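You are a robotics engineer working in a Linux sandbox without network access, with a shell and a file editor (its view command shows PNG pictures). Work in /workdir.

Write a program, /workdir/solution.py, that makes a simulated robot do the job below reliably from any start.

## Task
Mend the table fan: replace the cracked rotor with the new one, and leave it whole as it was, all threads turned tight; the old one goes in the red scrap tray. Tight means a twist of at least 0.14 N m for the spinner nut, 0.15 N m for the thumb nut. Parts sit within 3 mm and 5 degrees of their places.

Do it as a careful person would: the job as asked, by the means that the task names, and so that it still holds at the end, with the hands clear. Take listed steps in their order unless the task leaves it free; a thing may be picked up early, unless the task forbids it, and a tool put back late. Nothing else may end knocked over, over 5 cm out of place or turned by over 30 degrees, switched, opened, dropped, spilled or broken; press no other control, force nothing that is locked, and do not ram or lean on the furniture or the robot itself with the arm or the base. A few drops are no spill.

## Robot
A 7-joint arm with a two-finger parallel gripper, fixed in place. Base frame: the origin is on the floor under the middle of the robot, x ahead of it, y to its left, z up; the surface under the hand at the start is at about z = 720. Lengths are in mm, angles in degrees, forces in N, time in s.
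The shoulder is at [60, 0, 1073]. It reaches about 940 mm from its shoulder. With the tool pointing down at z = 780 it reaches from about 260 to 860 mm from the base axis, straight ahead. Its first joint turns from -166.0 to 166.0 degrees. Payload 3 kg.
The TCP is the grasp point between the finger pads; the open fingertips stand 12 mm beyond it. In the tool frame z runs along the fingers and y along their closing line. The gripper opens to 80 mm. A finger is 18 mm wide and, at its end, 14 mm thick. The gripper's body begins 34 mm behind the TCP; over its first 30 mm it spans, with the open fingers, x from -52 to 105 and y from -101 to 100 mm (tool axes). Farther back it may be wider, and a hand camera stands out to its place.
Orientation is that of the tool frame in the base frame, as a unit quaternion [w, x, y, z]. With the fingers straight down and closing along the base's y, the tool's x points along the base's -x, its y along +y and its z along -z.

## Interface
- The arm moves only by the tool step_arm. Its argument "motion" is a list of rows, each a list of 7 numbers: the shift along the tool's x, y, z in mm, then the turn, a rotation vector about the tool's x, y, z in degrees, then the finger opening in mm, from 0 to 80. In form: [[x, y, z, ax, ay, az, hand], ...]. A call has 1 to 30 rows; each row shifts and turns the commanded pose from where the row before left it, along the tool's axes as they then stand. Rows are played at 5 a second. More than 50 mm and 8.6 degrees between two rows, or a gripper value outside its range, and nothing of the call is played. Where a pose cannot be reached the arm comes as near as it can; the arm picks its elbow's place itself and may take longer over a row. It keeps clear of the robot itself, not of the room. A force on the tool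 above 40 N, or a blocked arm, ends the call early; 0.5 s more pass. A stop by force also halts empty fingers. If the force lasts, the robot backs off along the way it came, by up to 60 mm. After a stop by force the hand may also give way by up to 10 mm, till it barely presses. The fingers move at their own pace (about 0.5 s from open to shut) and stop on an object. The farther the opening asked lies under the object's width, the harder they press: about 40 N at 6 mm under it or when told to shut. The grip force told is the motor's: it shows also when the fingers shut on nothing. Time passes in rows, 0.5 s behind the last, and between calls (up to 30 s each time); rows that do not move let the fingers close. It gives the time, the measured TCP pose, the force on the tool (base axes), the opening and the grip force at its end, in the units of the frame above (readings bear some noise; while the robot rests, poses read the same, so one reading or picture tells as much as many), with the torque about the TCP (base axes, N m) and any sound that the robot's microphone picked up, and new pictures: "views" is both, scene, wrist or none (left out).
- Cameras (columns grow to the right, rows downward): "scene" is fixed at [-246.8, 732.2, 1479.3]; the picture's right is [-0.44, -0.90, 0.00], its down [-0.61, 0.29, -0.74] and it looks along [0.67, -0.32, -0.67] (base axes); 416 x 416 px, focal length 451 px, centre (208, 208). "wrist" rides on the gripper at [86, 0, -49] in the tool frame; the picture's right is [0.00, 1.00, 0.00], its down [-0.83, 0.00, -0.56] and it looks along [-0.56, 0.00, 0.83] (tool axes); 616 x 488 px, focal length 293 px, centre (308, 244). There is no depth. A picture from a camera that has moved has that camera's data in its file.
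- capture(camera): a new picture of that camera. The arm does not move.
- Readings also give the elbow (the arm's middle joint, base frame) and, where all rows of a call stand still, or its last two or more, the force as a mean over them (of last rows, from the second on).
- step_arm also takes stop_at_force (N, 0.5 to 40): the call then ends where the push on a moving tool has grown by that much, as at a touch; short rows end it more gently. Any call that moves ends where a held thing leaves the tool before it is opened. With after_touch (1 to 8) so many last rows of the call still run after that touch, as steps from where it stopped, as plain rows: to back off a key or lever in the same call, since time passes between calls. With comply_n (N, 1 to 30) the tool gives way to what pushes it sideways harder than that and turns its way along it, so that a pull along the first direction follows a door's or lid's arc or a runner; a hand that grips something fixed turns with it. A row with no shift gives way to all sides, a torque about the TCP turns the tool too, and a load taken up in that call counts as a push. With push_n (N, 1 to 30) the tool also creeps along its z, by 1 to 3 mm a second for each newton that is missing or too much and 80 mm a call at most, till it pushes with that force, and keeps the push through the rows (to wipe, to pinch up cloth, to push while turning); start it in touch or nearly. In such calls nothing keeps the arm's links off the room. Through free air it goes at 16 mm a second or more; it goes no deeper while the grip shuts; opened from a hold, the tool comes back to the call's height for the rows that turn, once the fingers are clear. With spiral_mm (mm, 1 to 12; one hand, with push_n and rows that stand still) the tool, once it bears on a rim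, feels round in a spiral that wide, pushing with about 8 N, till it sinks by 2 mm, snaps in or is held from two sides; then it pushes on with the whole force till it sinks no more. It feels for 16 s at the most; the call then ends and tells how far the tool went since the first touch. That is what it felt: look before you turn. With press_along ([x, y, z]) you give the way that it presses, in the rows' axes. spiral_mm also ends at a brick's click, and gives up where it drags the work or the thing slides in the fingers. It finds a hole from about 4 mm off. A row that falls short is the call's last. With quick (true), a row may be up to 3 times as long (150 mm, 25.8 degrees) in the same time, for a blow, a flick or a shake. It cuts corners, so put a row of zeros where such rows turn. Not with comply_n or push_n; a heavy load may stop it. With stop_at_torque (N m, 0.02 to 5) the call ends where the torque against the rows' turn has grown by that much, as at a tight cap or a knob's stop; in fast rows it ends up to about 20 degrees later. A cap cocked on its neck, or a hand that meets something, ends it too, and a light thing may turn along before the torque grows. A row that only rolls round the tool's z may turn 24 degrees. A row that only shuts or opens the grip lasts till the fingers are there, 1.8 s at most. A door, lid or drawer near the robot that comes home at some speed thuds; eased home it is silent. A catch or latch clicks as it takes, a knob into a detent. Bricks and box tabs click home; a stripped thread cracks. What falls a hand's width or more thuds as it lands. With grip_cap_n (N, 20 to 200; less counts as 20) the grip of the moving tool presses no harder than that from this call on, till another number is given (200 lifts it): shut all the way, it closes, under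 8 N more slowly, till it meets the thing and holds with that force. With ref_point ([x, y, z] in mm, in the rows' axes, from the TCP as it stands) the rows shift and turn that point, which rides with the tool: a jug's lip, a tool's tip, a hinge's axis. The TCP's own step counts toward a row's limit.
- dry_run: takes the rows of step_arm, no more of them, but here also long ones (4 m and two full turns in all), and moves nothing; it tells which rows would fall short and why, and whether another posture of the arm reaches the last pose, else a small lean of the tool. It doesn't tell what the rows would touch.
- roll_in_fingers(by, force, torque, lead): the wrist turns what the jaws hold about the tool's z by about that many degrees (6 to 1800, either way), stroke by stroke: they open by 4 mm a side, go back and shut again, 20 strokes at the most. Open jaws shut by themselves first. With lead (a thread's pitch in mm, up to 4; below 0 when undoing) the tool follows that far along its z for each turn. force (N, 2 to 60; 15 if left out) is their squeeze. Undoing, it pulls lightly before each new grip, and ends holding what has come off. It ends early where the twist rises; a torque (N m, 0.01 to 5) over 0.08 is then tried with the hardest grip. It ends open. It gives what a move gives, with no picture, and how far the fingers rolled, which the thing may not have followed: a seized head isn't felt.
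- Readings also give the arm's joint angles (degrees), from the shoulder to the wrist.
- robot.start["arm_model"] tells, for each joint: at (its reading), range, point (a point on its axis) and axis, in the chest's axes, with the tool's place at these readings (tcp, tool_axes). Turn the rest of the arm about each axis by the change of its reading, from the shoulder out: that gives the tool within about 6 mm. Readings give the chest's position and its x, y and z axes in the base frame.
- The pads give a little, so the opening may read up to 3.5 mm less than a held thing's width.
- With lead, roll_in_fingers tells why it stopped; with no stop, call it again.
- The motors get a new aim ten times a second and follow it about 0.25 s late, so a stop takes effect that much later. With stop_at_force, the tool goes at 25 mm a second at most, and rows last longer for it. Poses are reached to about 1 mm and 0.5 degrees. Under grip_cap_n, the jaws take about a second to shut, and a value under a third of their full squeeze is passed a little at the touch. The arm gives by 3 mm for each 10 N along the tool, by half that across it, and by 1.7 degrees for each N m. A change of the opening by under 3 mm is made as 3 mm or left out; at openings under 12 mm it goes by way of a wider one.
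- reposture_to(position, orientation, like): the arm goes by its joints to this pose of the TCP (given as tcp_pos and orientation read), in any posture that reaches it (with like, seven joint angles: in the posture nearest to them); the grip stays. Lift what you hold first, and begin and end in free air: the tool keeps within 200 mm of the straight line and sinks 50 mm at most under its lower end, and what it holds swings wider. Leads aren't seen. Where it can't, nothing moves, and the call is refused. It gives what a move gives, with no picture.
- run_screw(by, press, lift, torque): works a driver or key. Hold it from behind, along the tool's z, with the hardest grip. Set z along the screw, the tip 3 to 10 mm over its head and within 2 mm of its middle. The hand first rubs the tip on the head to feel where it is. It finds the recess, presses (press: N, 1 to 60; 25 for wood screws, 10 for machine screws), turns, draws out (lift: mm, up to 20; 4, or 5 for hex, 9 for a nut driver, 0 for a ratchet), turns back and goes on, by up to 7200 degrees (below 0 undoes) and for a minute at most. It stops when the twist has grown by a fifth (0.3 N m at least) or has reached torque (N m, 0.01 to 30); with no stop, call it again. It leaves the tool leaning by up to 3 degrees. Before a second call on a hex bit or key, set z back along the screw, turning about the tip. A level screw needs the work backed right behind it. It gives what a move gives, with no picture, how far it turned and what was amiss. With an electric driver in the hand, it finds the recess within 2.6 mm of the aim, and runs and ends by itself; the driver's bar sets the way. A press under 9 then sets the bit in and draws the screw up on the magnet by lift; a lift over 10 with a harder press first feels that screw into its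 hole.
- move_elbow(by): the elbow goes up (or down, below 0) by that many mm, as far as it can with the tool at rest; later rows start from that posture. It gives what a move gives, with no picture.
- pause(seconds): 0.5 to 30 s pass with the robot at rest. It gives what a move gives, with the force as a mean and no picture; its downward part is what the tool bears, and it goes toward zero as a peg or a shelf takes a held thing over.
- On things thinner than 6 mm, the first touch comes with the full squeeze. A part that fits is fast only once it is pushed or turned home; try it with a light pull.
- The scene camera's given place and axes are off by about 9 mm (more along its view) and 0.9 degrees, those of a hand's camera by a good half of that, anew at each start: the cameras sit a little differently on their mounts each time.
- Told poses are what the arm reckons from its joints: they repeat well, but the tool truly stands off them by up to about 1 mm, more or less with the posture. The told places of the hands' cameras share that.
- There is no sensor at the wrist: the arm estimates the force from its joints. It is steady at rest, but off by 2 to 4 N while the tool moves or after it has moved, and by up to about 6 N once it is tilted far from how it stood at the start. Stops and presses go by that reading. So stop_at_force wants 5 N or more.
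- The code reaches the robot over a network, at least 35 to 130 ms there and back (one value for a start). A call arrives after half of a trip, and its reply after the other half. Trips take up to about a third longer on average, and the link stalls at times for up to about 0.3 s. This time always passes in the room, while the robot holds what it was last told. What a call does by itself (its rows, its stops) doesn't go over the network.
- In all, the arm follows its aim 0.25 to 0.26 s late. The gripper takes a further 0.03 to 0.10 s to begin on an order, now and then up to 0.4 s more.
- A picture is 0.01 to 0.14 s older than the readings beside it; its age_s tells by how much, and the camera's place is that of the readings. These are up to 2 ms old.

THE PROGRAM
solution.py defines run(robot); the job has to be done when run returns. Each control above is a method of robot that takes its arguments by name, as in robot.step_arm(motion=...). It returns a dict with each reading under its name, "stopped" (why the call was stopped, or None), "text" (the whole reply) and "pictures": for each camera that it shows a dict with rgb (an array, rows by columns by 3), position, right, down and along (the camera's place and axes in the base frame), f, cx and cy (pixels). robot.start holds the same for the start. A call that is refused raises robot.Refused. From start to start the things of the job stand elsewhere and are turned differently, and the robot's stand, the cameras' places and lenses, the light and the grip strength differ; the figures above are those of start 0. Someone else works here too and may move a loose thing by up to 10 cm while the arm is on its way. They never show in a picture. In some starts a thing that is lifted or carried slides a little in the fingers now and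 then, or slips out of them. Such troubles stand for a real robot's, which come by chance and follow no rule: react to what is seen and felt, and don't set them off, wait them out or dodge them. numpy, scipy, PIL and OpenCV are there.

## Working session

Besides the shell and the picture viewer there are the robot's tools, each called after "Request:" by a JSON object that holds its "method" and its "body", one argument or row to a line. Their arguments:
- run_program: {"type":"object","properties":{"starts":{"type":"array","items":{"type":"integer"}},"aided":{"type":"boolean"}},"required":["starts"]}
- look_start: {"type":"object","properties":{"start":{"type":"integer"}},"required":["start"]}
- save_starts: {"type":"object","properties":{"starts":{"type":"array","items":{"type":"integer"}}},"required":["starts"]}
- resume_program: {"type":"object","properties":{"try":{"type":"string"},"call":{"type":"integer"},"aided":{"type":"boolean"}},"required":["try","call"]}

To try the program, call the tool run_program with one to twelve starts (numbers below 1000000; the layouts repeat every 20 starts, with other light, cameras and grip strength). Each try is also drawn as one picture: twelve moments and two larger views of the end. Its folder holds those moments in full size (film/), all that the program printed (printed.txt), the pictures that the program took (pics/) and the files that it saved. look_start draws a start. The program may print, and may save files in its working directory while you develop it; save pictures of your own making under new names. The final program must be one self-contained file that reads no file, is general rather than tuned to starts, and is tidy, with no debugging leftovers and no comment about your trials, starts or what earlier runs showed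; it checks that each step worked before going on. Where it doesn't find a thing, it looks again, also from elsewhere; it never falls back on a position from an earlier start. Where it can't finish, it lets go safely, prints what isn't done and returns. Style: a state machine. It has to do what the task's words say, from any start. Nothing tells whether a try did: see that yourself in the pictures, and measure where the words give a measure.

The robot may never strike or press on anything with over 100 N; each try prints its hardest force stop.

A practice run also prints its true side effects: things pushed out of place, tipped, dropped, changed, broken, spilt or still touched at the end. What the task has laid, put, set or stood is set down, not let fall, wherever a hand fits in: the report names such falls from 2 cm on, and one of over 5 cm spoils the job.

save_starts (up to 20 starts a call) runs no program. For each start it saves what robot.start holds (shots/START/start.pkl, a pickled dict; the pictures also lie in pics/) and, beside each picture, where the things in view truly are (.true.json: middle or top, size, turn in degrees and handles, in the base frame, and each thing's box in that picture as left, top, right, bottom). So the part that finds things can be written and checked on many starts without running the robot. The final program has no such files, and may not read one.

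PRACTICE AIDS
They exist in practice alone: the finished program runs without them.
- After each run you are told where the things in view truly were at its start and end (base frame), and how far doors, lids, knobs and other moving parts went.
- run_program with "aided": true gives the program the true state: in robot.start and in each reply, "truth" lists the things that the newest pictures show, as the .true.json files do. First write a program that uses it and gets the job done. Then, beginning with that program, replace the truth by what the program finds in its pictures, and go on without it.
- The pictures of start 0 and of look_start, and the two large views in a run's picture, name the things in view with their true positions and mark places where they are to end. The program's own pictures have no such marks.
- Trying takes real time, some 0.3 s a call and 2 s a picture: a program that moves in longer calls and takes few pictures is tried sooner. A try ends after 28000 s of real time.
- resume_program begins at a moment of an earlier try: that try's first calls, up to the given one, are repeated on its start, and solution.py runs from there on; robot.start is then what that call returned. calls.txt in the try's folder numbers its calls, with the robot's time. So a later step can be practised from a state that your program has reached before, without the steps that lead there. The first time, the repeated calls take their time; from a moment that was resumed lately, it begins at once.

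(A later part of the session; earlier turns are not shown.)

```bash
cd /workdir; sed -n 1,420p src/d_job.py
```

```text
# ----------------------------------------------------------------------- job

class Place(Enum):
    FAN = auto()        # in its seat; tight, if it has a thread
    THREAD = auto()     # somewhere along its thread
    LOOSE = auto()      # on the fan, free to be lifted
    HAND = auto()
    TABLE = auto()
    ASTRAY = auto()     # a small part on the table, but perhaps toppled or in a cramped place
    ASKEW = auto()      # a wide part at a slant, on other things or in a cramped place
    TRAY = auto()
    UNKNOWN = auto()


class State(Enum):
    SURVEY = auto()
    CHOOSE = auto()
    UNSCREW = auto()
    PICK_UP = auto()
    SET_DOWN = auto()
    PUT_ON = auto()
    SCREW_ON = auto()
    TIGHTEN = auto()
    BACK_OFF = auto()
    FIND_FAN = auto()
    FIND_TRAY = auto()
    SEARCH = auto()
    RESCUE = auto()
    INSPECT = auto()
    GIVE_UP = auto()
    DONE = auto()


@dataclass(frozen=True)
class Thread:
    pitch: float
    travel: float       # from the seat up to where the part rests free
    stroke: float       # the widest roll that the fingers have room for
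    strokes: int        # between two looks
    grip: float         # the TCP's height over the seat that such a roll needs
    tight: float        # N m

    @property
    def lead(self):
        """The way along the thread in one stroke."""
        return self.pitch * self.stroke / 360


@dataclass(eq=False)
class Part:
    name: str
    look: Look
    seat: np.ndarray    # its pose on the fan
    entry: float        # height over the seat where it is clear of its stud or shaft
    radius: float
    width: float        # between the fingers
    grip: float         # the TCP's height over its underside
    thread: Optional[Thread] = None
    place: Place = Place.FAN
    pose: Optional[np.ndarray] = None
    hand_yaw: float = 45.0
    rescues: int = 0
    barred: list = field(default_factory=list)      # poses that the hand could not take at it


NUT_THREAD = Thread(pitch=1.0, travel=6.0, stroke=96, strokes=3, grip=22.5, tight=0.15)
SPINNER_THREAD = Thread(pitch=1.25, travel=7.4, stroke=240, strokes=1, grip=17.0, tight=0.14)
EYELET_PRINT = 125 * radial(np.array([-5, 5, 115, 125, 235, 245.0]))
CALIBRATION_VIEWS = ((0, 0, 145, -110), (20, 60, 120, -40), (20, -60, 120, 30), (0, 0, 85, 120), (70, 50, 70, 40))
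SLIDES = [raised(ORIGIN, -slide) for slide in (0, 5)]      # how a part may shift in the fingers
SWINGS = [np.array([0, 0, 0, 0, swing, 0.0]) for swing in range(-24, 25, 6)]
CLEARANCE = 15.0        # over the tallest thing below, for fast moves
SEARCH_HEIGHT = 300.0   # over the table; clear of all that stands on it
LEAST_ROOM = -5.0       # round the hand; its told outline is generous
LEANS = (-28, 46)       # how far the hand can lean back and forward with its fingertips at the table
TIGHTENING_TWIST = 0.3  # N m
MOST_SETBACKS = 6       # for one errand


class Job:
    """A state machine that works through the errands (part, where it is to go)."""

    def __init__(self, robot):
        self.arm = Arm(robot)
        self.nuts = [Part("thumb nut", NUT_LOOK, upright(STUD_CIRCLE * radial(angle), NUT_SEAT, angle),
                          9, 11, 21, 16, NUT_THREAD) for angle in (120.0, 240.0, 0.0)]
        self.grille = Part("grille", GRILLE_LOOK, ORIGIN, 13, 115, 42, 38)
        self.spinner = Part("spinner nut", SPINNER_LOOK, raised(ORIGIN, -9), 11, 16, 31, 17, SPINNER_THREAD)
        self.old_rotor = Part("cracked rotor", OLD_ROTOR_LOOK, raised(ORIGIN, -47), 49, 88, 42, 38)
        self.new_rotor = Part("new rotor", NEW_ROTOR_LOOK, raised(ORIGIN, -47), 49, 88, 42, 38, place=Place.TABLE)
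        self.parts = [*self.nuts, self.grille, self.spinner, self.old_rotor, self.new_rotor]
        self.errands = ([(part, Place.TABLE) for part in (*self.nuts, self.grille, self.spinner)]
                        + [(self.old_rotor, Place.TRAY)]
                        + [(part, Place.FAN) for part in (self.new_rotor, self.spinner, self.grille, *self.nuts)])
        self.fan = self.tray = self.table = self.held = None
        self.rim_z = TABLE_Z + RIM_HEIGHT
        self.blocked = []
        self.fan_lost = self.tray_lost = False
        self.errands_left = len(self.errands)
        self.setbacks = 0
        self.trouble = None

    def run(self):
        state = State.SURVEY
        while state is not State.DONE:
            try:
                state = getattr(self, state.name.lower())()
            except (Trouble, self.arm.robot.Refused) as trouble:
                print(f"Setback: {trouble}.")
                self.setbacks, self.trouble = self.setbacks + 1, trouble
                if isinstance(trouble, Slipped):
                    self.part.place, self.part.pose = Place.UNKNOWN, compose(self.arm.pose, self.held)
                state = State.BACK_OFF if self.setbacks <= MOST_SETBACKS else State.GIVE_UP

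    # ------------------------------------------------------------- geometry

    @property
    def part(self):
        return self.errands[0][0]

    @property
    def table_z(self):
        return self.rim_z - RIM_HEIGHT

    @property
    def cruise_z(self):
        """The TCP's height at which the fingers and what they hold clear the fan."""
        below = -self.held[2] + 4 if self.arm.carried_width else 14
        return self.rim_z + FAN_TOP + CLEARANCE + below

    @property
    def low_z(self):
        """The TCP's height at which the held part clears what lies on the table, even if it sags."""
        return self.table_z + LOW_THINGS + CLEARANCE + self.part.radius / 6 - self.held[2]

    def seat(self, part, rise=0.0):
        pose = compose(self.fan, part.seat)
        return upright(pose, pose[2] + rise, pose[5])

    def yaw_on_fan(self, part):
        """The hand's yaw at a part's seat. At a nut the fingers close along the rim."""
        seat = self.seat(part)
        if part in self.nuts:
            return nearest(seat[5], mid_roll(seat), 180)
        if part is self.grille:
            return nearest(seat[5] - (self.held[5] if part.place is Place.HAND else 60), mid_roll(seat), 120)
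        return mid_roll(seat)

    def hand_for(self, goal, yaw):
        """The hand's pose, at this yaw, that brings the held part to the goal."""
        return compose(np.r_[goal[:5], yaw + self.held[5]], invert(self.held))

    def mark_table(self, apart_from):
        discs = [(part.pose, part.radius) for part in self.parts
                 if part.place in (Place.TABLE, Place.ASTRAY) and part is not apart_from]
        self.table.mark(self.fan, self.tray, discs + self.blocked)
        return discs + self.blocked

    def yaw_on_table(self, part):
        if apart(part.pose, SHOULDER) > EASY_REACH + 25:
            return bearing(part.pose)
        return self.table.hand_yaw(part.pose, part.hand_yaw)

    def cramped(self, part):
        """Whether the upright hand lacks room at a part on the table, or the camera a clear sight of a small one."""
        self.mark_table(part)
        hand = leaning(upright(part.pose, part.pose[2] + part.grip, self.yaw_on_table(part)))
        hidden = part.thread and least_under(self.table.to_any, part.pose) < 25
        return bool(part.barred or hidden) or self.table.room_round(hand) < LEAST_ROOM

    def room_at(self, part, hand, play=0.0):
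        fingers = least_under(self.table.to_any, hand, FINGER_PRINT) + 15 if part.thread else np.inf
        return min(self.table.room_round(hand, play), fingers + play)

    def way_in(self, part, grip_pose):
        """The yaw and lean at which the hand has most room at a part, away from poses that it could not take."""
        def merit(way):
            hand = grip_pose(*way)
            room = self.room_at(part, hand)
            barred = sum(np.linalg.norm((hand - pose)[3:]) < 30 for pose in part.barred)
            return min(room, 15) + 3 * min(room, 0) - 12 * barred - abs(way[0] - middle) / 30 - abs(way[1]) / 3

        middle = mid_roll(part.pose)
        ways = [(yaw, lean) for yaw in middle + np.arange(-150, 151, 10) for lean in np.linspace(-1, 1, 5) * LEANS[0]]
        ways = [way for way in ways if self.room_at(part, grip_pose(*way), play=18) > LEAST_ROOM]
        if not ways:
            raise Trouble(f"the hand has no room at the {part.name}")
        return max(ways, key=merit)

    # --------------------------------------------------------------- carrying

    def carry(self, target):
        """Take the held part to a pose gently: low over the table, and slowly where it has to be high."""
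        self.mark_table(self.part)
        way = np.linspace(self.arm.pose, target, 41)
        tall = np.flatnonzero([not self.table.open_at(pose, self.part.radius) for pose in way])
        legs = [(way[0], self.low_z, 30), (target, self.low_z, 20)]
        if len(tall):
            up, down = way[max(tall[0] - 1, 0)], way[min(tall[-1] + 1, len(way) - 1)]
            before = [legs[0], (up, self.low_z, 20)] if tall[0] > 0 else []
            after = [(down, self.low_z, 30), legs[1]] if tall[-1] < len(way) - 1 else []
            legs = before + [(up, self.cruise_z, 30), (down, self.cruise_z, 12)] + after
        for pose, z, step in legs + [(target, target[2], 30)]:
            pose = raised(pose, z - pose[2])
            if np.linalg.norm(pose - self.arm.pose) > 3:
                self.arm.go(pose, step)

    # --------------------------------------------------------------- looking

    def look_out(self, direction):
        """A wide view of the table."""
        self.arm.travel(upright(SHOULDER + 420 * radial(direction)[:2], TABLE_Z + 430, direction), 0)
        return self.arm.look()

    def look_down_on(self, place, z):
        """A view of a place from the robot's side of it."""
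        reach = np.clip(apart(place, SHOULDER) - 30, 340, EASY_REACH - 60)
        over = SHOULDER + reach * radial(bearing(place))[:2]
        self.arm.travel(upright(over, z, bearing(place)), self.cruise_z)
        return self.look()

    def look(self):
        """A view in which the held part's place in the fingers is measured anew."""
        view = self.arm.look()
        if not self.arm.carried_width:
            return view
        part = self.part
        spread = (0.4, 0.2, 4, 0, 0, 0) if part.thread else (3, 1, 4, 3, 3, 5)
        for slips in (SLIDES,) if part.thread else (SLIDES, SWINGS):
            guesses = [compose(slip, self.held) for slip in slips]
            pose, share = best(fit(view, part.look.outline, g, spread, view.hand, (16, 8, 4, 2)) for g in guesses)
            if share > 0.5:
                self.held = pose
                break
        for hull in ROTOR_HULLS if part.look.period else ():
            view.mask(compose(view.hand, self.held), hull)
        return view

    def follow_fan(self):
        """A view in which the fan's pose is measured anew. An open fan shows its yaw only from well above."""
        if self.grille.place in (Place.LOOSE, Place.UNKNOWN):
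            return self.look()
        closed, veiled = self.grille.place is Place.FAN, self.grille.place is Place.HAND
        above = self.arm.pose[2] > self.rim_z + FAN_TOP + CLEARANCE
        spread = (3, 3, 0.7, 0.25, 0.25, 2 if closed or (above and not veiled) else 0)
        for _ in range(3):
            view = self.look()
            pose, share = fit(view, grille_outline if closed else housing_outline,
                              upright(self.fan, self.rim_z, self.fan[5]), spread)
            if share > (0.33 if veiled else 0.45):
                self.fan = pose
                return view
        self.fan_lost = True
        raise Trouble("the fan is not seen where it was")

    def follow(self, part):
        """A view in which a part is measured that stands near where it was."""
        spread = (4, 4, 0.4, 0, 0, 0 if part.thread else 3)
        for _ in range(2):
            view = self.look()
            pose, share = fit(view, part.look.outline, part.pose, spread, reaches=(12, 6, 3, 2))
            if share > 0.5:
                part.pose = pose
                return view
        part.place = Place.UNKNOWN
        raise Trouble(f"the {part.name} is not seen where it was")

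    def rise_on_thread(self, part):
        """How far a threaded part stands over its seat. A nut's shift along the rim is a turn of the fan."""
        for _ in range(2):
            view, seat = self.follow_fan(), self.seat(part)
            if part is self.spinner:
                seat[5] = view.hand[5]
            pose, share = best(fit(view, part.look.outline, raised(ORIGIN, rise), (0.25, 2, 4, 0, 0, 0), seat)
                               for rise in (0, 3, 6))
            if share > 0.45:
                if part in self.nuts:
                    self.fan[5] += np.degrees(pose[1] / STUD_CIRCLE)
                return pose[2]
            self.arm.rise(self.cruise_z)
        part.place, part.pose = Place.UNKNOWN, self.seat(part)
        raise Trouble(f"the {part.name} is not seen on its thread")

    def find_stud(self, nut, view):
        """Move a nut's seat to its stud, on which the grille has some play."""
        seat = np.r_[self.seat(nut)[:5], view.hand[5]]
        pose, share = fit(view, stud_outline, ORIGIN, (1.5, 1.5, 0, 0, 0, 0), seat, (5, 3, 2))
        if share > 0.6:
            nut.seat[:2] = relative(self.fan, compose(seat, 0.6 * pose))[:2]

    def seek(self, look, near, z, span):
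        """The pose of a thing near a place, looking from two heights."""
        for height in (60, 180):
            found = find(self.look_down_on(near, self.cruise_z + height), look, near, z, span)
            if found:
                return found[0]
        raise Trouble("a thing is not seen anywhere near its place")

    # ---------------------------------------------------------------- threads

    def hover(self, part, yaw, opening):
        """Bring the open fingers over a part on the fan."""
        self.arm.rise(self.cruise_z)
        self.arm.opening = opening
        self.arm.travel(upright(self.seat(part), self.cruise_z, yaw), self.cruise_z)
        view = self.follow_fan()
        self.arm.travel(upright(self.seat(part), self.cruise_z, yaw), self.cruise_z)
        return view

    def straddle(self, part, height, turned):
        """Put the open fingers to either side of a threaded part.

        A small offset is left as it is: each grip draws the loose fan to the
        fingers' middle, and chasing it would walk the fan across the table.
        """
        yaw = self.yaw_on_fan(part) + turned
        if apart(self.arm.pose, self.seat(part)) > 5 or self.arm.pose[2] > self.seat(part, 45)[2]:
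            self.hover(part, yaw, part.width + 8)
        target = upright(self.seat(part), self.seat(part, height)[2], yaw)
        for _ in range(2):
            off = target - self.arm.pose
            if np.hypot(*off[:2]) < 1.5:
                off[:2] = 0
            if np.linalg.norm(off[:3]) < 1.2 and abs(off[5]) < 4:
                break
            if not self.arm.feel(self.arm.pose + off, 5, 10):
                raise Trouble(f"the fingers met something beside the {part.name}")

    def spin(self, part, way, rise):
        """A few light, quick strokes: on for way 1, off for -1. Tells whether they ran freely."""
        thread, shut, wide = part.thread, part.width - 6, part.width + 8
        angle = way * thread.stroke
        if part.place is not Place.HAND:
            self.straddle(part, max(thread.grip + rise / 3, part.grip + rise), angle / 2)
        self.arm.carried_width, part.place = None, Place.THREAD
        stroke = still(shut) + roll(angle, shut, way * thread.lead) + still(wide) + roll(-angle, wide)
        free = self.arm.play(stroke * thread.strokes, **({"stop_at_torque": 0.25} if way > 0 else {}))
        if not free:
            self.arm.grip(wide)
        return free

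    def wrench(self, part, way):
        """One short, slow stroke with a deep, hard grip.

        Gives the twist at its end, which is what the wrist's reading loses as the
        fingers open. A stop lets the twist go, so a short roll takes it up again.
        """
        self.straddle(part, part.grip + 2, way * 22)
        self.close_on(part)
        part.place = Place.THREAD
        limit = TIGHTENING_TWIST if way > 0 else 2 * TIGHTENING_TWIST
        self.arm.play(roll(way * 40, 0, step=4), stop_at_torque=limit)
        if "torque" in (self.arm.stopped or ""):
            self.arm.play(roll(way * 9, 0, step=3))
        loaded = self.arm.twist
        self.arm.grip(part.width + 8)
        twist = way * (loaded - self.arm.twist)
        self.straddle(part, part.thread.grip, 0)
        return twist

    # ------------------------------------------------------------ stray parts

    def stooped(self, place, yaw, lean):
        """The hand's pose with its fingertips at the table, leaning about their closing line."""
        return np.r_[place[:2], self.table_z + 17, lean * radial(yaw + 90)[:2], yaw]

    def ease_to(self, *poses):
        for pose in poses:
            self.arm.feel(pose, 5, 12)
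            if np.linalg.norm(self.arm.pose - pose) > 5:
                self.part.barred.append(pose)
                raise Trouble(f"the hand is stopped on its way to the {self.part.name}")

    def stoop(self, pose):
        """Come down to a low pose along the fingers."""
        behind = compose(pose, raised(ORIGIN, 110))
        self.arm.travel(upright(behind, self.cruise_z, pose[5]), self.cruise_z)
        self.ease_to(behind, compose(pose, raised(ORIGIN, 6)))
        self.arm.feel(pose, 1.5)

    def straighten(self):
        self.arm.feel(compose(self.arm.pose, raised(ORIGIN, 110)), 5, 12)
        self.arm.go(upright(self.arm.pose, self.cruise_z, self.arm.pose[5]))

    def close_on(self, part, play=3.5):
        self.arm.grip(0)
        if abs(self.arm.width - part.width) > play:
            raise Trouble(f"the fingers did not close on the {part.name}")
        part.barred.clear()

    def count_rescue(self, part):
        part.rescues += 1
        if part.rescues > MOST_SETBACKS:
            raise Trouble(f"the {part.name} does not come to stand free and upright")

    def examine(self, part):
        """Measure a stray part from close by, from two sides; gives its tilt."""
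        views = []
        for rolled in (-45, 45):
            yaw = self.table.hand_yaw(part.pose, mid_roll(part.pose) + rolled)
            self.arm.travel(upright(part.pose, self.cruise_z, yaw), self.cruise_z)
            self.ease_to(upright(part.pose, self.table_z + 65, yaw))
            views.append(self.look())
        pose, share, tilt = attitude(views, part.look, upright(part.pose, self.table_z))
        if share < 0.7:
            part.place = Place.UNKNOWN
            part.barred.append(self.arm.pose)
            raise Trouble(f"the {part.name} is not seen where it was")
        part.pose = pose
        return tilt

    def tip_up(self, part, leans):
        """Take the part between the fingertips at one lean, and set it down at the other."""
        yaw = self.arm.pose[5]
        place = self.arm.pose[:3] + 4 * np.sign(leans[0]) * radial(yaw)
        first, last = (self.stooped(place, yaw, lean) for lean in leans)
        self.ease_to(first)
        self.close_on(part)
```

```bash
cd /workdir; sed -n 420,927p src/d_job.py
```

```text
        self.close_on(part)
        self.ease_to(raised(first, 14), raised(last, 14))
        self.arm.feel(raised(last, -1), 1.5)
        self.arm.grip(part.width + 12)

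    # ----------------------------------------------------------------- states

    def survey(self):
        """Find the fan, calibrate the camera on it, and map the table."""
        first = bearing(self.arm.pose)
        way = 1 if first < 45 else -1
        for offset in (0, 40, -40, 80, -80):
            direction = first + way * offset
            fan = self.closed_fan_in(self.look_out(direction), SHOULDER + 580 * radial(direction)[:2], 280)
            if fan is not None:
                break
        else:
            raise Trouble("the fan is not in sight")
        views = self.calibrate_on(fan)
        self.arm.rise(self.rim_z + 145)
        wide = []
        for offsets in ((32, 0, -32), (-60, -16, 16, 60)):
            wide += [self.look_out(bearing(self.fan) + offset) for offset in offsets]
            self.tray, self.new_rotor.pose = (self.clearest(wide, look) for look in (TRAY_LOOK, NEW_ROTOR_LOOK))
            if self.tray is not None and self.new_rotor.pose is not None:
                break
        else:
            raise Trouble("the tray or the new rotor is not in sight")
        self.table = Table(views + wide, self.fan, self.tray, self.new_rotor.pose)
        self.setbacks = 0
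        return State.CHOOSE

    def closed_fan_in(self, view, near, span):
        """The closed fan's pose, or None. To a camera off its place the fan seems higher or lower."""
        for off in (0, 7, -7, 14, -14, 21, -21):
            found = find(view, GRILLE_LOOK, near, self.rim_z + off, span, loose=8, studs=seated_nuts_outline)
            if found:
                return found[0]
        return None

    def calibrate_on(self, fan):
        views, grilles = [], []
        for ahead, aside, height, rolled in CALIBRATION_VIEWS:
            yaw = mid_roll(fan) + rolled
            self.arm.go(upright(fan[:3] + turn(yaw) @ [ahead, aside, 0], self.rim_z + height, yaw))
            view = self.arm.look()
            seen = self.closed_fan_in(view, fan, 40)
            if seen is None:
                continue
            seen[5] = nearest(seen[5], fan[5] if views else bearing(fan), 15 if len(views) > 1 else 120)
            views.append(view)
            self.arm.mount, fan, error = calibrate(views, grilles + [seen])
            grilles = [fit(v, grille_outline, fan, (10, 10, 6, 2, 2, 2), reaches=(4, 2))[0] for v in views]
        if len(views) < 4 or error > 0.6 or support(views[0], seated_nuts_outline, fan) < 0.4:
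            self.arm.mount = ORIGIN
            raise Trouble("the views of the fan do not agree")
        self.fan, self.rim_z = fan, fan[2]
        return views

    def clearest(self, views, look):
        """The pose of a thing on the table, from the view that shows most of it, or None."""
        found = [(view, pose) for view in views for pose in find(view, look, self.fan, self.table_z, 480, 0.7)]
        return max(found, key=lambda f: evidence(f[0], look.outline, f[1]))[1] if found else None

    def choose(self):
        """The next step, from where the errand's part is now."""
        if self.table is None:
            return State.SURVEY
        if self.errands and self.errands[0][1] is (Place.TABLE if self.part.place is Place.ASTRAY else self.part.place):
            self.errands.pop(0)
        if len(self.errands) < self.errands_left:
            self.errands_left, self.setbacks = len(self.errands), 0
        if self.fan_lost or self.tray_lost:
            if not self.arm.carried_width or self.part.thread:
                return State.FIND_FAN if self.fan_lost else State.FIND_TRAY
            if self.errands[0][1] is not Place.TABLE:       # a wide part in the hand blocks the view
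                self.errands.insert(0, (self.part, Place.TABLE))
        if not self.errands:
            return State.INSPECT
        part, goal = self.errands[0]
        if part.place is Place.UNKNOWN:
            return State.SEARCH
        if part.place is Place.ASTRAY:
            return State.RESCUE
        if part.place is Place.HAND:
            return State.PUT_ON if goal is Place.FAN else State.SET_DOWN
        if part.thread and part.place in (Place.FAN, Place.THREAD):
            return State.SCREW_ON if goal is Place.FAN else State.UNSCREW
        return State.PICK_UP

    def unscrew(self):
        """Undo a nut till it rises no more, the spinner up to its last stroke."""
        part, thread = self.part, self.part.thread
        if part.place is Place.FAN:
            self.wrench(part, -1)
        else:
            self.straddle(part, thread.travel + part.grip + 2, 0)
        rises = [self.rise_on_thread(part)]
        while len(rises) < 2 or not thread.travel - 1.5 < rises[-1] < rises[-2] + 0.3:
            if part is self.spinner and rises[-1] > thread.travel - 0.5:
                break
            if len(rises) > 4 and rises[-1] < rises[-5] + 0.8:
                part.place = Place.FAN if rises[-1] < 1 else Place.THREAD
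                raise Trouble(f"the {part.name} does not come up")
            self.spin(part, -1, rises[-1])
            rises.append(self.rise_on_thread(part))
        part.place, part.pose = Place.LOOSE, self.seat(part, thread.travel)
        return State.PICK_UP

    def pick_up(self):
        part, arm = self.part, self.arm
        if part.place is Place.TABLE and self.cramped(part):
            part.place = Place.ASTRAY if part.thread else Place.ASKEW
            return State.CHOOSE
        if part.place is Place.TABLE:
            reach, lift = self.reach_onto_table, self.lift_from_table
        elif part.place is Place.ASKEW:
            reach, lift = self.reach_along_axis, self.lift_and_level
        else:
            reach, lift = self.reach_onto_thread if part.thread else self.reach_onto_fan, self.lift_off
        reach(part)
        self.close_on(part)
        guess = relative(arm.pose, part.pose) * [1, 0, 1, 1, 1, 1]
        spread = (0.8, 0.3, 0.5, 0, 0, 0) if part.thread else (3, 1, 3, 2, 2, 3)
        view = arm.look()
        pose, share = fit(view, part.look.outline, guess, spread, view.hand, (12, 6, 3, 2))
        self.held = pose if share > 0.45 else guess
        arm.carried_width, part.place = arm.width, Place.HAND
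        lift(part)
        self.look()
        return State.CHOOSE

    def reach_onto_thread(self, part):
        """A free spinner may topple, so it is not let go after its last stroke."""
        thread = part.thread
        if part is self.spinner:
            self.straddle(part, thread.travel + part.grip, -thread.stroke / 2)
            self.arm.play(still(0) + roll(-thread.stroke, 0, -thread.lead), stop_at_torque=0.25)
            part.pose = self.seat(part, thread.travel + thread.lead)
        else:
            self.straddle(part, thread.travel + part.grip, 0)
            part.pose = self.seat(part, thread.travel)

    def reach_onto_fan(self, part):
        view = self.hover(part, self.yaw_on_fan(part), part.width + 16)
        if part.place is Place.FAN:
            part.pose = self.seat(part)
        if part.look.period:
            found = find(view, part.look, part.pose, part.pose[2], 10, loose=3)
            if not found:
                raise Trouble(f"the {part.name} is not seen on the shaft")
            part.pose = found[0]
        if not self.arm.feel(upright(part.pose, part.pose[2] + part.grip, self.arm.pose[5]), 5, 10):
            raise Trouble(f"the fingers met something beside the {part.name}")
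        self.follow(part)

    def reach_onto_table(self, part):
        def grip_pose(height):
            return leaning(upright(part.pose, part.pose[2] + height, yaw))

        arm = self.arm
        if part is self.grille:
            self.find_fan()     # the held grille will hide the studs
        yaw = self.yaw_on_table(part)
        arm.rise(self.cruise_z)
        arm.opening = part.width + 18
        arm.travel(grip_pose(self.cruise_z - part.pose[2]), self.cruise_z)
        views = [self.follow(part)]
        arm.go(grip_pose(70))
        views.append(self.follow(part))
        self.ease_to(grip_pose(part.grip))
        views.append(self.follow(part))
        part.pose, _ = fit(views, part.look.outline, part.pose, (3, 3, 1, 0, 0, 0), reaches=(3,))
        if apart(grip_pose(part.grip), arm.pose) > 1.2:
            arm.feel(grip_pose(part.grip), 5, 10)

    def reach_along_axis(self, part):
        """Come to a wide part along its axis, or leaning off it where something is in the way."""
        def grip_pose(yaw, lean, behind=0):
            on_axis = compose(part.pose, upright(ORIGIN, part.grip, yaw - part.pose[5]))
            return compose(compose(on_axis, np.array([0, 0, 0, 0, lean, 0])), raised(ORIGIN, behind))

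        self.count_rescue(part)
        yaw, lean = self.way_in(part, grip_pose)
        self.arm.opening = part.width + 18
        self.arm.travel(upright(grip_pose(yaw, lean, 90), self.table_z + SEARCH_HEIGHT, yaw), 0)
        part.place, views = Place.UNKNOWN, []
        for behind in (90, 35, 0):
            self.ease_to(grip_pose(yaw, lean, behind))
            views.append(self.look())
            part.pose, share = fit(views, part.look.outline, part.pose, (3, 3, 3, 2, 2, 2))
            if share < 0.5:
                raise Trouble(f"the {part.name} is not seen where it was")
        self.ease_to(grip_pose(yaw, lean))

    def lift_and_level(self, part):
        """Lift a part that lay askew. If it is to go on the fan, or sits askew, it is first set on the table."""
        arm, goal = self.arm, self.errands[0][1]
        low = part.pose[2] < self.table_z + 50
        arm.go(raised(arm.pose, 3))     # ends any push that came with the grip
        if not arm.feel(raised(arm.pose, 15 if low else 60), 5, 12):
            arm.grip(part.width + 18)
            part.place = Place.UNKNOWN
            raise Trouble(f"the {part.name} is caught on something")
        if goal is Place.FAN or (goal is Place.TRAY and tilt_of(self.held) > 8):
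            self.errands.insert(0, (part, Place.TABLE))
        if low:
            self.lift_from_table(part)
        arm.rise(self.cruise_z + part.radius * np.sin(np.radians(tilt_of(part.pose))))
        lifted = compose(arm.pose, self.held)
        arm.go(self.hand_for(upright(lifted, lifted[2]), arm.pose[5]))

    def lift_from_table(self, part):
        """Draw a part out from under the fan's lugs, if it lies that near."""
        lacking = FAN_RADIUS + part.radius + 5 - apart(part.pose, self.fan)
        if lacking > 0:
            away = lacking * unit((part.pose - self.fan)[:2])
            self.arm.feel(self.arm.pose + np.r_[away, 35, 0, 0, 0], 5, 10)
        self.arm.rise(self.low_z)

    def lift_off(self, part):
        """Lift a part off its stud or shaft; put it back if the fan would come along."""
        arm, start = self.arm, self.arm.pose
        free = arm.feel(raised(start, 5), 1.5, 7)
        if free and part.thread:
            outline = grille_outline if part in self.nuts else housing_outline
            fan, share = fit(arm.look(), outline, self.fan, (4, 4, 5, 2, 2, 2), reaches=(12, 6, 3, 2))
            free = share > 0.55 and compose(fan, part.seat)[2] < self.seat(part, 2.5)[2]
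        if free and arm.feel(raised(start, part.entry + 6), 5, 10):
            arm.rise(self.cruise_z)
            return
        arm.feel(start)
        arm.grip(part.width + 8)
        part.place = Place.THREAD if part.thread else Place.FAN
        raise Trouble(f"the {part.name} does not come off")

    def set_down(self):
        """Stand the held part on the table or in the tray."""
        (part, goal), arm = self.errands[0], self.arm
        spot, yaw = self.spot_in_tray() if goal is Place.TRAY else self.spot_on_table(part)
        self.carry(self.hand_for(raised(spot, 55), yaw))
        view = self.look()
        if goal is Place.TRAY and fit(view, tray_outline, self.tray, (2, 2, 4, 0, 0, 1))[1] < 0.6:
            self.tray_lost = True
            raise Trouble("the tray is not seen where it was")
        arm.feel(self.hand_for(raised(spot, 7), yaw), 5, 8)
        for _ in range(2):
            arm.feel(self.hand_for(raised(spot, -5), yaw), 1.5)
            self.look()
            pose = compose(arm.pose, self.held)
            if pose[2] < spot[2] + 3 + part.radius * np.radians(tilt_of(spot)):
                break
        else:
            self.blocked.append((spot, 20))
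            self.tray_lost = goal is Place.TRAY
            raise Trouble(f"the {part.name} met something on its way down")
        arm.grip(part.width + 14)
        part.place, part.hand_yaw = goal, yaw
        part.pose = upright(pose, spot[2], pose[5])
        arm.rise(spot[2] + 90)
        self.follow(part)
        return State.CHOOSE

    def spot_on_table(self, part):
        discs = self.mark_table(part)
        if part in self.nuts and self.grille.place is Place.FAN:
            kept_free = self.table.spot(self.grille.radius, self.fan), self.grille.radius
            self.table.mark(self.fan, self.tray, discs + [kept_free])
        spot = upright(self.table.spot(part.radius, self.seat(part)), self.table_z)
        low_print = points_of(self.held, EYELET_PRINT) if part is self.grille else FINGER_PRINT
        return spot, self.table.hand_yaw(spot, self.arm.pose[5], low_print)

    def spot_in_tray(self):
        inward = np.clip(apart(self.tray, SHOULDER) - EASY_REACH, 0, 8) * radial(bearing(self.tray))
        spot = upright(self.tray[:3] - inward, self.table_z + TRAY_FLOOR)
        self.table.mark(self.fan, self.tray, [])
        return leaning(spot), self.table.hand_yaw(spot, bearing(spot))

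    def put_on(self):
        """Lower the held part over its studs or shaft."""
        def aim(rise):
            turned = part.thread.stroke / 2 if part.thread else 0
            return self.hand_for(self.seat(part, rise), self.yaw_on_fan(part) + turned)

        def gap():
            self.look()
            return compose(arm.pose, self.held)[2] - self.seat(part, rest)[2]

        def start_over(reason):
            self.errands.insert(0, (part, Place.TABLE))
            raise Trouble(f"the {part.name} {reason}")

        part, arm = self.part, self.arm
        rest = part.thread.travel if part.thread else 0
        high = self.cruise_z + self.held[2] - self.seat(part)[2]
        self.carry(aim(high))
        view = self.follow_fan()
        if tilt_of(self.held) > 5:
            start_over("sits askew in the fingers")
        if part in self.nuts:
            self.find_stud(part, view)
        arm.travel(aim(high), self.cruise_z)
        above = part.entry + (12 if part is self.grille else 6)
        if not arm.feel(aim(above), 5, 8):
            raise Trouble(f"the {part.name} met something over the fan")
        for _ in range(6):
            (self.look if part in self.nuts else self.follow_fan)()
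            off = aim(above) - arm.pose
            if np.hypot(*off[:2]) < 0.35 and (part is not self.grille or abs(off[5]) < 0.2):
                break
            arm.feel(aim(above))
        arm.feel(aim(rest - 2), 1.5 if part.thread else 2, 6)
        if gap() > 1.3:
            arm.feel(aim(rest - 2), 1.5, 6)
            if gap() > 1.3:
                arm.play(still(0) * 2, push_n=6, spiral_mm=3)
                arm.feel(raised(arm.pose, -2 - max(gap(), 0)), 2, 6)
                if gap() > 1.5:
                    start_over("does not go down")
        if part.thread:
            return State.SCREW_ON
        arm.grip(part.width + 16)
        part.place, part.pose = Place.UNKNOWN, compose(arm.pose, self.held)
        arm.rise(self.cruise_z)
        if not self.locate_on_fan(part) or part.place is not Place.FAN:
            start_over("is not in its seat")
        return State.CHOOSE

    def screw_on(self):
        part, thread = self.part, self.part.thread
        if part.place is not Place.HAND:
            self.straddle(part, thread.travel + part.grip + 2, thread.stroke / 2)
        rises = [thread.travel if part.place is Place.HAND else self.rise_on_thread(part)]
        while True:
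            free = self.spin(part, 1, rises[-1])
            rises.append(self.rise_on_thread(part))
            if rises[-1] < (0.4 if free else 1.2) or max(rises[-3:]) < 1.2:
                return State.TIGHTEN
            if len(rises) > 5 and rises[-1] > rises[-6] - 0.8:
                part.place = Place.LOOSE if rises[-1] > thread.travel - 1 else Place.THREAD
                raise Trouble(f"the {part.name} does not go down its thread")

    def tighten(self):
        """Wrench a seated part till two strokes have shown its twist, with a margin for the reading's noise."""
        part, twists = self.part, []
        for _ in range(30):
            twist = self.wrench(part, 1)
            if self.rise_on_thread(part) < 1.2 and twist > part.thread.tight + 0.1:
                twists.append(twist)
            if len(twists) > 1:
                print(f"A {part.name} is in its seat, turned tight with {min(twists):.2f} N m.")
                part.place = Place.FAN
                return State.CHOOSE
        raise Trouble(f"the {part.name} does not come tight")

    def back_off(self):
        """Let go of what is not carried, and go up."""
        arm = self.arm
        if not arm.carried_width and arm.opening < arm.width + 2 and self.errands:
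            arm.grip(self.part.width + 8)
        if arm.pose[2] < self.cruise_z - 3:
            arm.feel(raised(arm.pose, min(25, self.cruise_z - arm.pose[2])), 5, 15)
            arm.rise(self.cruise_z)
        return State.CHOOSE

    def find_fan(self):
        look = GRILLE_LOOK if self.grille.place is Place.FAN else HOUSING_LOOK
        fan = self.seek(look, self.fan, self.rim_z, 130)
        self.fan, self.fan_lost = np.r_[fan[:5], nearest(fan[5], self.fan[5], 120)], False
        return State.CHOOSE

    def find_tray(self):
        self.tray, self.tray_lost = self.seek(TRAY_LOOK, self.tray, self.table_z, 130), False
        return State.CHOOSE

    def locate_on_fan(self, part):
        """Look whether a part lies on or over its seat, and note how."""
        view, seat = self.follow_fan(), self.seat(part)
        if part.thread:
            spread, tries = (1, 1, 3, 0, 0, 0), [raised(seat, rise) for rise in (0, 3, 6)]
            fits = [fit(view, part.look.outline, pose, spread) for pose in tries]
        else:
            tries = [rough for rise in (0, part.entry) for rough in scan(view, part.look, seat, seat[2] + rise, 10)[:1]]
            fits = [refine(view, part.look, rough, loose=8) for rough in tries]
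            fits.append(fit(view, part.look.outline, np.r_[seat[:5], part.pose[5]], (2, 2, 4, 2, 2, 2)))
        pose, share = best(fits)
        if share < 0.6 or apart(pose, seat) > 12:
            return False
        seated = (apart(pose, seat) < 2.5 and abs(pose[2] - seat[2]) < 1.8 and tilt_of(pose) < 1.5
                  and (part is not self.grille or abs(wrap(pose[5] - seat[5], 120)) < 3))
        part.pose = pose
        part.place = Place.THREAD if part.thread else Place.FAN if seated else Place.LOOSE
        return True

    def search(self):
        """Look for a part that is not where it was: over its seat, then all over the table."""
        part = self.part
        self.arm.opening = 60.0
        if apart(part.pose, self.seat(part)) < 40:
            z = self.cruise_z + (0 if part.thread else 30)
            self.arm.travel(upright(self.seat(part), z, self.yaw_on_fan(part)), z)
            if self.locate_on_fan(part):
                return State.CHOOSE
        self.mark_table(part)
        locate = self.locate_small if part.thread else self.locate_wide
        if not any(locate(part, near) for near in self.table.lookouts(part.pose)):
            raise Trouble(f"the {part.name} is not in sight")
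        return State.CHOOSE

    def views_from_aside(self, pose):
        return [self.look_down_on(pose[:3] + aside * radial(bearing(pose) + 90), self.table_z + SEARCH_HEIGHT)
                for aside in (90, -90, 0)]

    def locate_small(self, part, near):
        """Look for a nut round a place. A find has to keep its place when it is seen from aside."""
        view = self.look_down_on(near, self.table_z + SEARCH_HEIGHT)
        view.mask(self.fan, FAN_HULL)
        for rough in filter(self.table.vacant, scan(view, part.look, near, self.table_z, 180)):
            pose, share = refine(view, part.look, rough)
            if share > 0.75 and right_colour(view, part.look, pose):
                again = [refine(other, part.look, pose) for other in self.views_from_aside(pose)]
                if sum(share > 0.65 and apart(seen, pose) < 4 for seen, share in again) > 1:
                    part.place, part.pose = Place.ASTRAY, pose
                    return True
        return False

    def locate_wide(self, part, near):
        """Look for the grille or a rotor round a place, and note how it lies."""
        view, look = self.look_down_on(near, self.table_z + SEARCH_HEIGHT), part.look
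        roughs = scan(view, look, near, self.table_z, 180) + scan_askew(view, look, near, self.table_z, 150)
        fits = [refine(view, look, rough, loose=30) for rough in roughs]
        poses = [pose for pose, share in fits if share > 0.55 and right_colour(view, look, pose)]
        if not poses:
            return False
        pose = max(poses, key=lambda each: evidence(view, look.outline, each))
        pose, share = fit([view] + self.views_from_aside(pose), look.outline, pose, (5, 5, 8, 4, 4, 3))
        if share < 0.6:
            return False
        pose[5] = nearest(pose[5], part.pose[5], look.period or 120)
        floor = self.table_z + TRAY_FLOOR * (abs(relative(self.tray, pose)[:2]).max() < TRAY_SIDE / 2)
        level = tilt_of(pose) < 0.8 and abs(pose[2] - floor) < 2.5
        part.place, part.pose = (Place.TABLE, upright(pose, floor, pose[5])) if level else (Place.ASKEW, pose)
        return True

    def rescue(self):
        """Bring a stray nut to an open spot: out of a cramped place, or a quarter turn nearer to upright."""
        def grip_pose(yaw, lean):
            return self.stooped(part.pose[:3] + lean / 5 * radial(yaw), yaw, lean)

        part, arm = self.part, self.arm
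        arm.opening = part.width + 18
        tilt = None if self.cramped(part) else self.examine(part)
        if tilt == 0:
            part.place = Place.TABLE
            return State.CHOOSE
        self.count_rescue(part)
        yaw, lean = arm.pose[5] if tilt == 180 else self.table.roomier_yaw(part.pose, part.pose[5]), 0
        if tilt is None or self.room_at(part, grip_pose(yaw, lean)) < LEAST_ROOM:
            tilt, (yaw, lean) = None, self.way_in(part, grip_pose)
        leans = LEANS if abs(wrap(yaw - part.pose[5])) < 90 else LEANS[::-1]
        spot = upright(self.table.spot(95, self.fan, to_lean=True), self.table_z)
        part.place = Place.UNKNOWN
        self.stoop(grip_pose(yaw, lean))
        self.close_on(part, 3.5 if tilt else 14)
        self.straighten()
        self.stoop(self.stooped(spot, self.table.roomier_yaw(spot, bearing(spot) + 90, LEAN_PRINT), lean))
        part.pose = spot
        arm.grip(part.width + 12)
        if tilt:
            self.tip_up(part, leans)
        self.straighten()
        return State.SEARCH

    def inspect(self):
        """A last look at the closed fan, with the hand clear of it."""
        self.arm.rise(self.cruise_z)
        self.arm.opening = 80.0
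        self.arm.travel(upright(self.fan, self.rim_z + 170, bearing(self.fan)), self.cruise_z)
        if support(self.follow_fan(), seated_nuts_outline, self.fan) < 0.4:
            raise Trouble("the thumb nuts are not seen in their seats")
        print("The fan has its new rotor and is closed tight; the cracked rotor lies in the tray.")
        return State.DONE

    def give_up(self):
        """Set down what is held, leave the hand clear, and tell what is left."""
        reason, left = self.trouble, list(self.errands)
        for step in (self.back_off, self.put_aside, self.let_go, self.back_off):
            with suppress(Trouble, self.arm.robot.Refused):
                step()
        print(f"Stopped, because {reason}. Not done:")
        for part, goal in left:
            print(f"- the {part.name} is still to go to the {goal.name.lower()}")
        return State.DONE

    def put_aside(self):
        if self.arm.carried_width:
            self.errands[0] = self.part, Place.TABLE
            self.set_down()

    def let_go(self):
        """Lower what is still held till it bears on something, and open."""
        if self.arm.carried_width:
            self.arm.feel(raised(self.arm.pose, self.table_z + FINGER_TIP - self.arm.pose[2]), 2, 8)
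            self.arm.grip(self.part.width + 14)


def run(robot):
    Job(robot).run()
```

```bash
cd /workdir; cat src/b_arm.py src/c_table.py
```

```text
# ----------------------------------------------------------------------- arm

def mid_roll(place):
    """The hand's yaw over a place when the wrist is in the middle of its travel."""
    return bearing(place) + 45.0


def leaning(pose):
    """The pose, leant back toward the robot where it is too far to be reached upright."""
    lean = np.degrees(max(0.0, apart(pose, SHOULDER) - EASY_REACH - 15) / WRIST)
    return pose + np.r_[0, 0, 0, lean * np.cross(radial(bearing(pose)), UP)[:2], 0]


def still(opening):
    return [[0, 0, 0, 0, 0, 0, opening]]


def roll(angle, opening, sink=0.0, step=24.0):
    """Rows that roll the hand, clockwise from above for a positive angle."""
    count = int(np.ceil(abs(angle) / step))
    return [[0, 0, sink / count, 0, 0, angle / count, opening]] * count


class Arm:
    """The robot, moved by poses of its hand."""

    def __init__(self, robot):
        self.robot = robot
        self.mount = ORIGIN
        self.opening = 80.0
        self.carried_width = None
        self.read(robot.start)

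    def read(self, reply):
        w, x, y, z = reply["orientation"]
        place = np.array(reply["tcp_pos"], float)
        axes = Rotation.from_quat([x, y, z, w]).as_matrix() @ FLIP
        self.pose = pose_of(place, axes, bearing(place) - reply["joint angles"][6])
        self.width, self.stopped = reply["gripper_width"], reply["stopped"]
        self.twist = reply["wrist_torque"][2]
        if self.carried_width and abs(self.width - self.carried_width) > 5:
            self.carried_width = None
            raise Slipped("the part has slipped out of the fingers")

    def play(self, rows, **options):
        """Play rows; tells whether all of them ran."""
        rows = np.array(rows, float).tolist()
        self.opening = rows[-1][6]
        for first in range(0, len(rows), 30):
            self.reply = self.robot.step_arm(motion=rows[first:first + 30], **options)
            self.read(self.reply)
            if self.stopped:
                return False
        return True

    def look(self):
        self.play(still(self.opening), views="wrist")
        return View(self.reply["pictures"]["wrist"], self.pose, self.width, self.mount)

    def grip(self, opening):
        self.carried_width = None
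        if not self.play(still(opening)):
            self.play(still(opening))

    def move(self, target, step, **options):
        way = target - self.pose
        count = int(np.ceil(max(np.linalg.norm(way[:3]) / step, np.linalg.norm(way[3:]) / 8, 1)))
        poses = np.linspace(self.pose, target, count + 1)
        rows = []
        for here, there in zip(poses, poses[1:]):
            tool = axes_of(here) @ FLIP
            swing = Rotation.from_matrix(tool.T @ axes_of(there) @ FLIP).as_rotvec(degrees=True)
            rows.append(np.r_[(there - here)[:3] @ tool, swing, self.opening])
        return self.play(rows, **options)

    def go(self, target, step=45.0):
        """Move through free air."""
        if not self.move(target, step):
            self.play(still(self.opening))
            raise Trouble(f"the arm did not get there ({self.stopped})")

    def feel(self, target, step=2.0, force=6.0):
        """Move slowly, till a touch; tells whether the way was free."""
        return self.move(target, step, stop_at_force=force)

    def rise(self, z):
        if self.pose[2] < z - 3:
            self.go(raised(self.pose, z - self.pose[2]))

    def travel(self, target, z):
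        """Up to the height z, across, and down to the target."""
        z = max(z, target[2])
        if apart(target, self.pose) > 15 or abs(target[5] - self.pose[5]) > 10:
            self.rise(z)
            self.go(raised(target, z - target[2]))
        if np.linalg.norm(target - self.pose) > 2:
            self.go(target)


# --------------------------------------------------------------------- table

CELL = 5.0
GRID = np.arange(-900.0, 901.0, CELL)
CELLS = np.dstack(np.meshgrid(GRID, GRID)) + SHOULDER
HAND_PRINT = np.array([[x, y, 0] for x in (-52, 0, 52) for y in (-101, -50, 0, 50, 101)]
                      + [[-105, y, 0] for y in (-50, 0, 50)], float)
FINGER_PRINT = np.array([[x, y, 0] for x in (-10, 10) for y in (-45, 45)], float)
LEAN_PRINT = np.array([[x, y, 0] for x in range(-150, 301, 75) for y in (-100, 0, 100)], float)
FAN_SKIN = np.concatenate(      # the housing, the reach of its pivots, then the shaft, studs and lugs
    [(104 if z > -25 else 119) * radial(np.arange(72) * 5.0) + UP * z for z in range(0, -136, -15)]
    + [r * radial(np.arange(3) * 120.0) + UP * z for r, z in ((0, 2), (STUD_CIRCLE, 12), (126, 0))])


def distance_to(mask):
    return CELL * cv2.distanceTransform((~mask).astype(np.uint8), cv2.DIST_L2, 5)


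def without_specks(mask, size):
    return cv2.morphologyEx(mask.astype(np.uint8), cv2.MORPH_OPEN, np.ones((size, size), np.uint8)) > 0


def to_tray(tray):
    inside = abs((CELLS - tray[:2]) @ turn(tray[5])[:2, :2])
    return np.linalg.norm(np.maximum(inside - TRAY_SIDE / 2, 0), axis=-1)


def bare_table(views, fan):
    """Cells that some view shows from above as smooth and coloured like the table round the fan."""
    z = fan[2] - RIM_HEIGHT
    shades, smooth = [], []
    for view in views:
        colours, seen = view.from_above(*(SHOULDER[:, None] + GRID), z)
        shades.append(colours @ np.array([[1, -1, 0], [0, 1, -1], [0.03, 0.04, 0.03]]).T)
        rough = cv2.morphologyEx(colours.mean(-1), cv2.MORPH_GRADIENT, np.ones((3, 3), np.uint8))
        smooth.append(seen & (rough < 0.1) & (apart(CELLS, view.eye) < 1.4 * (view.eye[2] - z)))
    shades, smooth = np.array(shades), np.array(smooth)
    round_fan = abs(apart(CELLS, fan) - 165) < 25
    like = np.linalg.norm(shades - np.median(shades[smooth & round_fan], 0), axis=-1) < 0.12
    bare = np.any([without_specks(patch, 3) for patch in like & smooth], 0)
    _, labels = cv2.connectedComponents(without_specks(bare, 5).astype(np.uint8), connectivity=4)
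    return (labels > 0) & (np.bincount(labels.ravel())[labels] > 400)


def under(distances, pose, points):
    cells = (points_of(pose, points)[:, :2] - CELLS[0, 0]) / CELL
    return map_coordinates(distances, cells.T[::-1], order=1, mode="nearest")


def least_under(distances, pose, points=(ORIGIN[:3],)):
    return under(distances, pose, points).min()


class Table:
    """A map of the table's top, as distances to its edge and to the things on it."""

    def __init__(self, views, fan, tray, rotor):
        bare = bare_table(views, fan)
        top = np.zeros(bare.shape, np.uint8)
        cv2.fillConvexPoly(top, cv2.convexHull(cv2.findNonZero(bare.astype(np.uint8))), 1)
        known = (apart(CELLS, fan) < FAN_RADIUS + 40) | (apart(CELLS, rotor) < 120) | (to_tray(tray) < 45)
        self.to_edge = distance_to(top == 0)
        unknown = without_specks((self.to_edge > 20) & ~bare & ~known, 7)
        self.to_unknown = distance_to(unknown) - distance_to(~unknown)
        self.mark(fan, tray, [])

    def mark(self, fan, tray, discs):
        """Note where the known things stand now. What is unknown counts as tall."""
        self.fan = fan
        self.to_fan = apart(CELLS, fan) - FAN_RADIUS
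        self.to_tall = np.minimum(self.to_unknown, self.to_fan)
        to_discs = [apart(CELLS, place) - radius for place, radius in discs]
        self.to_any = np.min([self.to_tall, to_tray(tray), *to_discs], 0)
        self.to_taken = np.min([self.to_edge - 5, self.to_unknown, self.to_fan + 20, *to_discs], 0)

    def vacant(self, place):
        """Whether a place is on the table or in the tray, and nothing else is known to be there."""
        return least_under(self.to_taken, place) > 0

    def spot(self, radius, seat, to_lean=False):
        """A place near the fan and the robot, with room for a part of this radius and the hand.

        The way there from the part's seat should cross the fan as little as it can.
        A hand that is to lean there needs more room for the arm, and reaches less far.
        """
        arm_room, farthest = (300, EASY_REACH - 30) if to_lean else (150, EASY_REACH + 10)
        way, inward = unit(CELLS - seat[:2]), (self.fan - seat)[:2]
        over_fan = way @ inward + np.sqrt((way @ inward) ** 2 - inward @ inward + FAN_RADIUS ** 2)
        reach = apart(CELLS, SHOULDER)
        room = np.min([self.to_tall - 85, self.to_any - max(radius, 40), self.to_edge - 35 - radius / 5,
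                       farthest - reach, reach - 320], 0)
        if room.max() < -10:
            raise Trouble("there is no room on the table")
        merit = (40 * np.minimum(room, 12) + 10 * np.minimum(room, 30) + 3 * np.minimum(self.to_tall, arm_room)
                 - self.to_fan - reach / 2 - 2 * over_fan)
        return CELLS[np.unravel_index(merit.argmax(), merit.shape)]

    def gap(self, place, yaw, low_print=FINGER_PRINT, tall_print=HAND_PRINT):
        """How far, at this pose of the hand, tall_print keeps off tall things and low_print off all."""
        hand = upright(place, 0, yaw)
        return min(least_under(self.to_tall, hand, tall_print), least_under(self.to_any, hand, low_print))

    def room_round(self, hand, play=0.0):
        """How far the hand's body, at any pose, keeps off the fan, the unknown, what lies low and the reach's end.

        play is granted toward the fan and the low things, whose outlines are drawn wide.
        """
        body, skin = HAND_PRINT + 34 * UP, points_of(relative(hand, self.fan), FAN_SKIN)
        to_fan = np.c_[body.min(0) - skin, (skin - body.max(0))[:, :2]].max(1).min()
        heights = points_of(hand, body)[:, 2] - self.fan[2] + RIM_HEIGHT
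        to_low = np.maximum(heights - LOW_THINGS, np.minimum(under(self.to_any, hand, body), heights + 10)).min()
        in_reach = EASY_REACH + 25 - apart(points_of(hand, WRIST * UP), SHOULDER)
        return min(to_fan + play, to_low + play, least_under(self.to_unknown, hand, body), in_reach)

    def open_at(self, hand, radius):
        """Whether the hand, with a part of this radius, may be low down at this pose."""
        return min(least_under(self.to_tall, hand, HAND_PRINT), least_under(self.to_tall, hand) - radius) > 12

    def hand_yaw(self, place, liked, low_print=FINGER_PRINT):
        """A yaw near the liked one at which the hand has room."""
        middle = mid_roll(place)
        return max([np.clip(liked, middle - 120, middle + 120), *(middle + np.arange(-120, 121, 10))],
                   key=lambda yaw: min(self.gap(place, yaw, low_print), 25) - abs(yaw - liked) / 20)

    def roomier_yaw(self, place, yaw, tall_print=HAND_PRINT):
        """This yaw or the opposite one, as far as the wrist can roll."""
        middle = mid_roll(place)
        yaws = [each for each in nearest(yaw, middle, 180) + np.array([0, -180, 180]) if abs(each - middle) < 150]
        return max(yaws, key=lambda each: self.gap(place, each, tall_print=tall_print))

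    def lookouts(self, place):
        """Places from which the whole table is seen, beginning with this one."""
        grid = ((self.to_edge > 30) & (apart(CELLS, SHOULDER) < EASY_REACH + 80))[::30, ::30]
        return [place[:2]] + sorted(CELLS[::30, ::30][grid], key=lambda cell: apart(cell, place))
```

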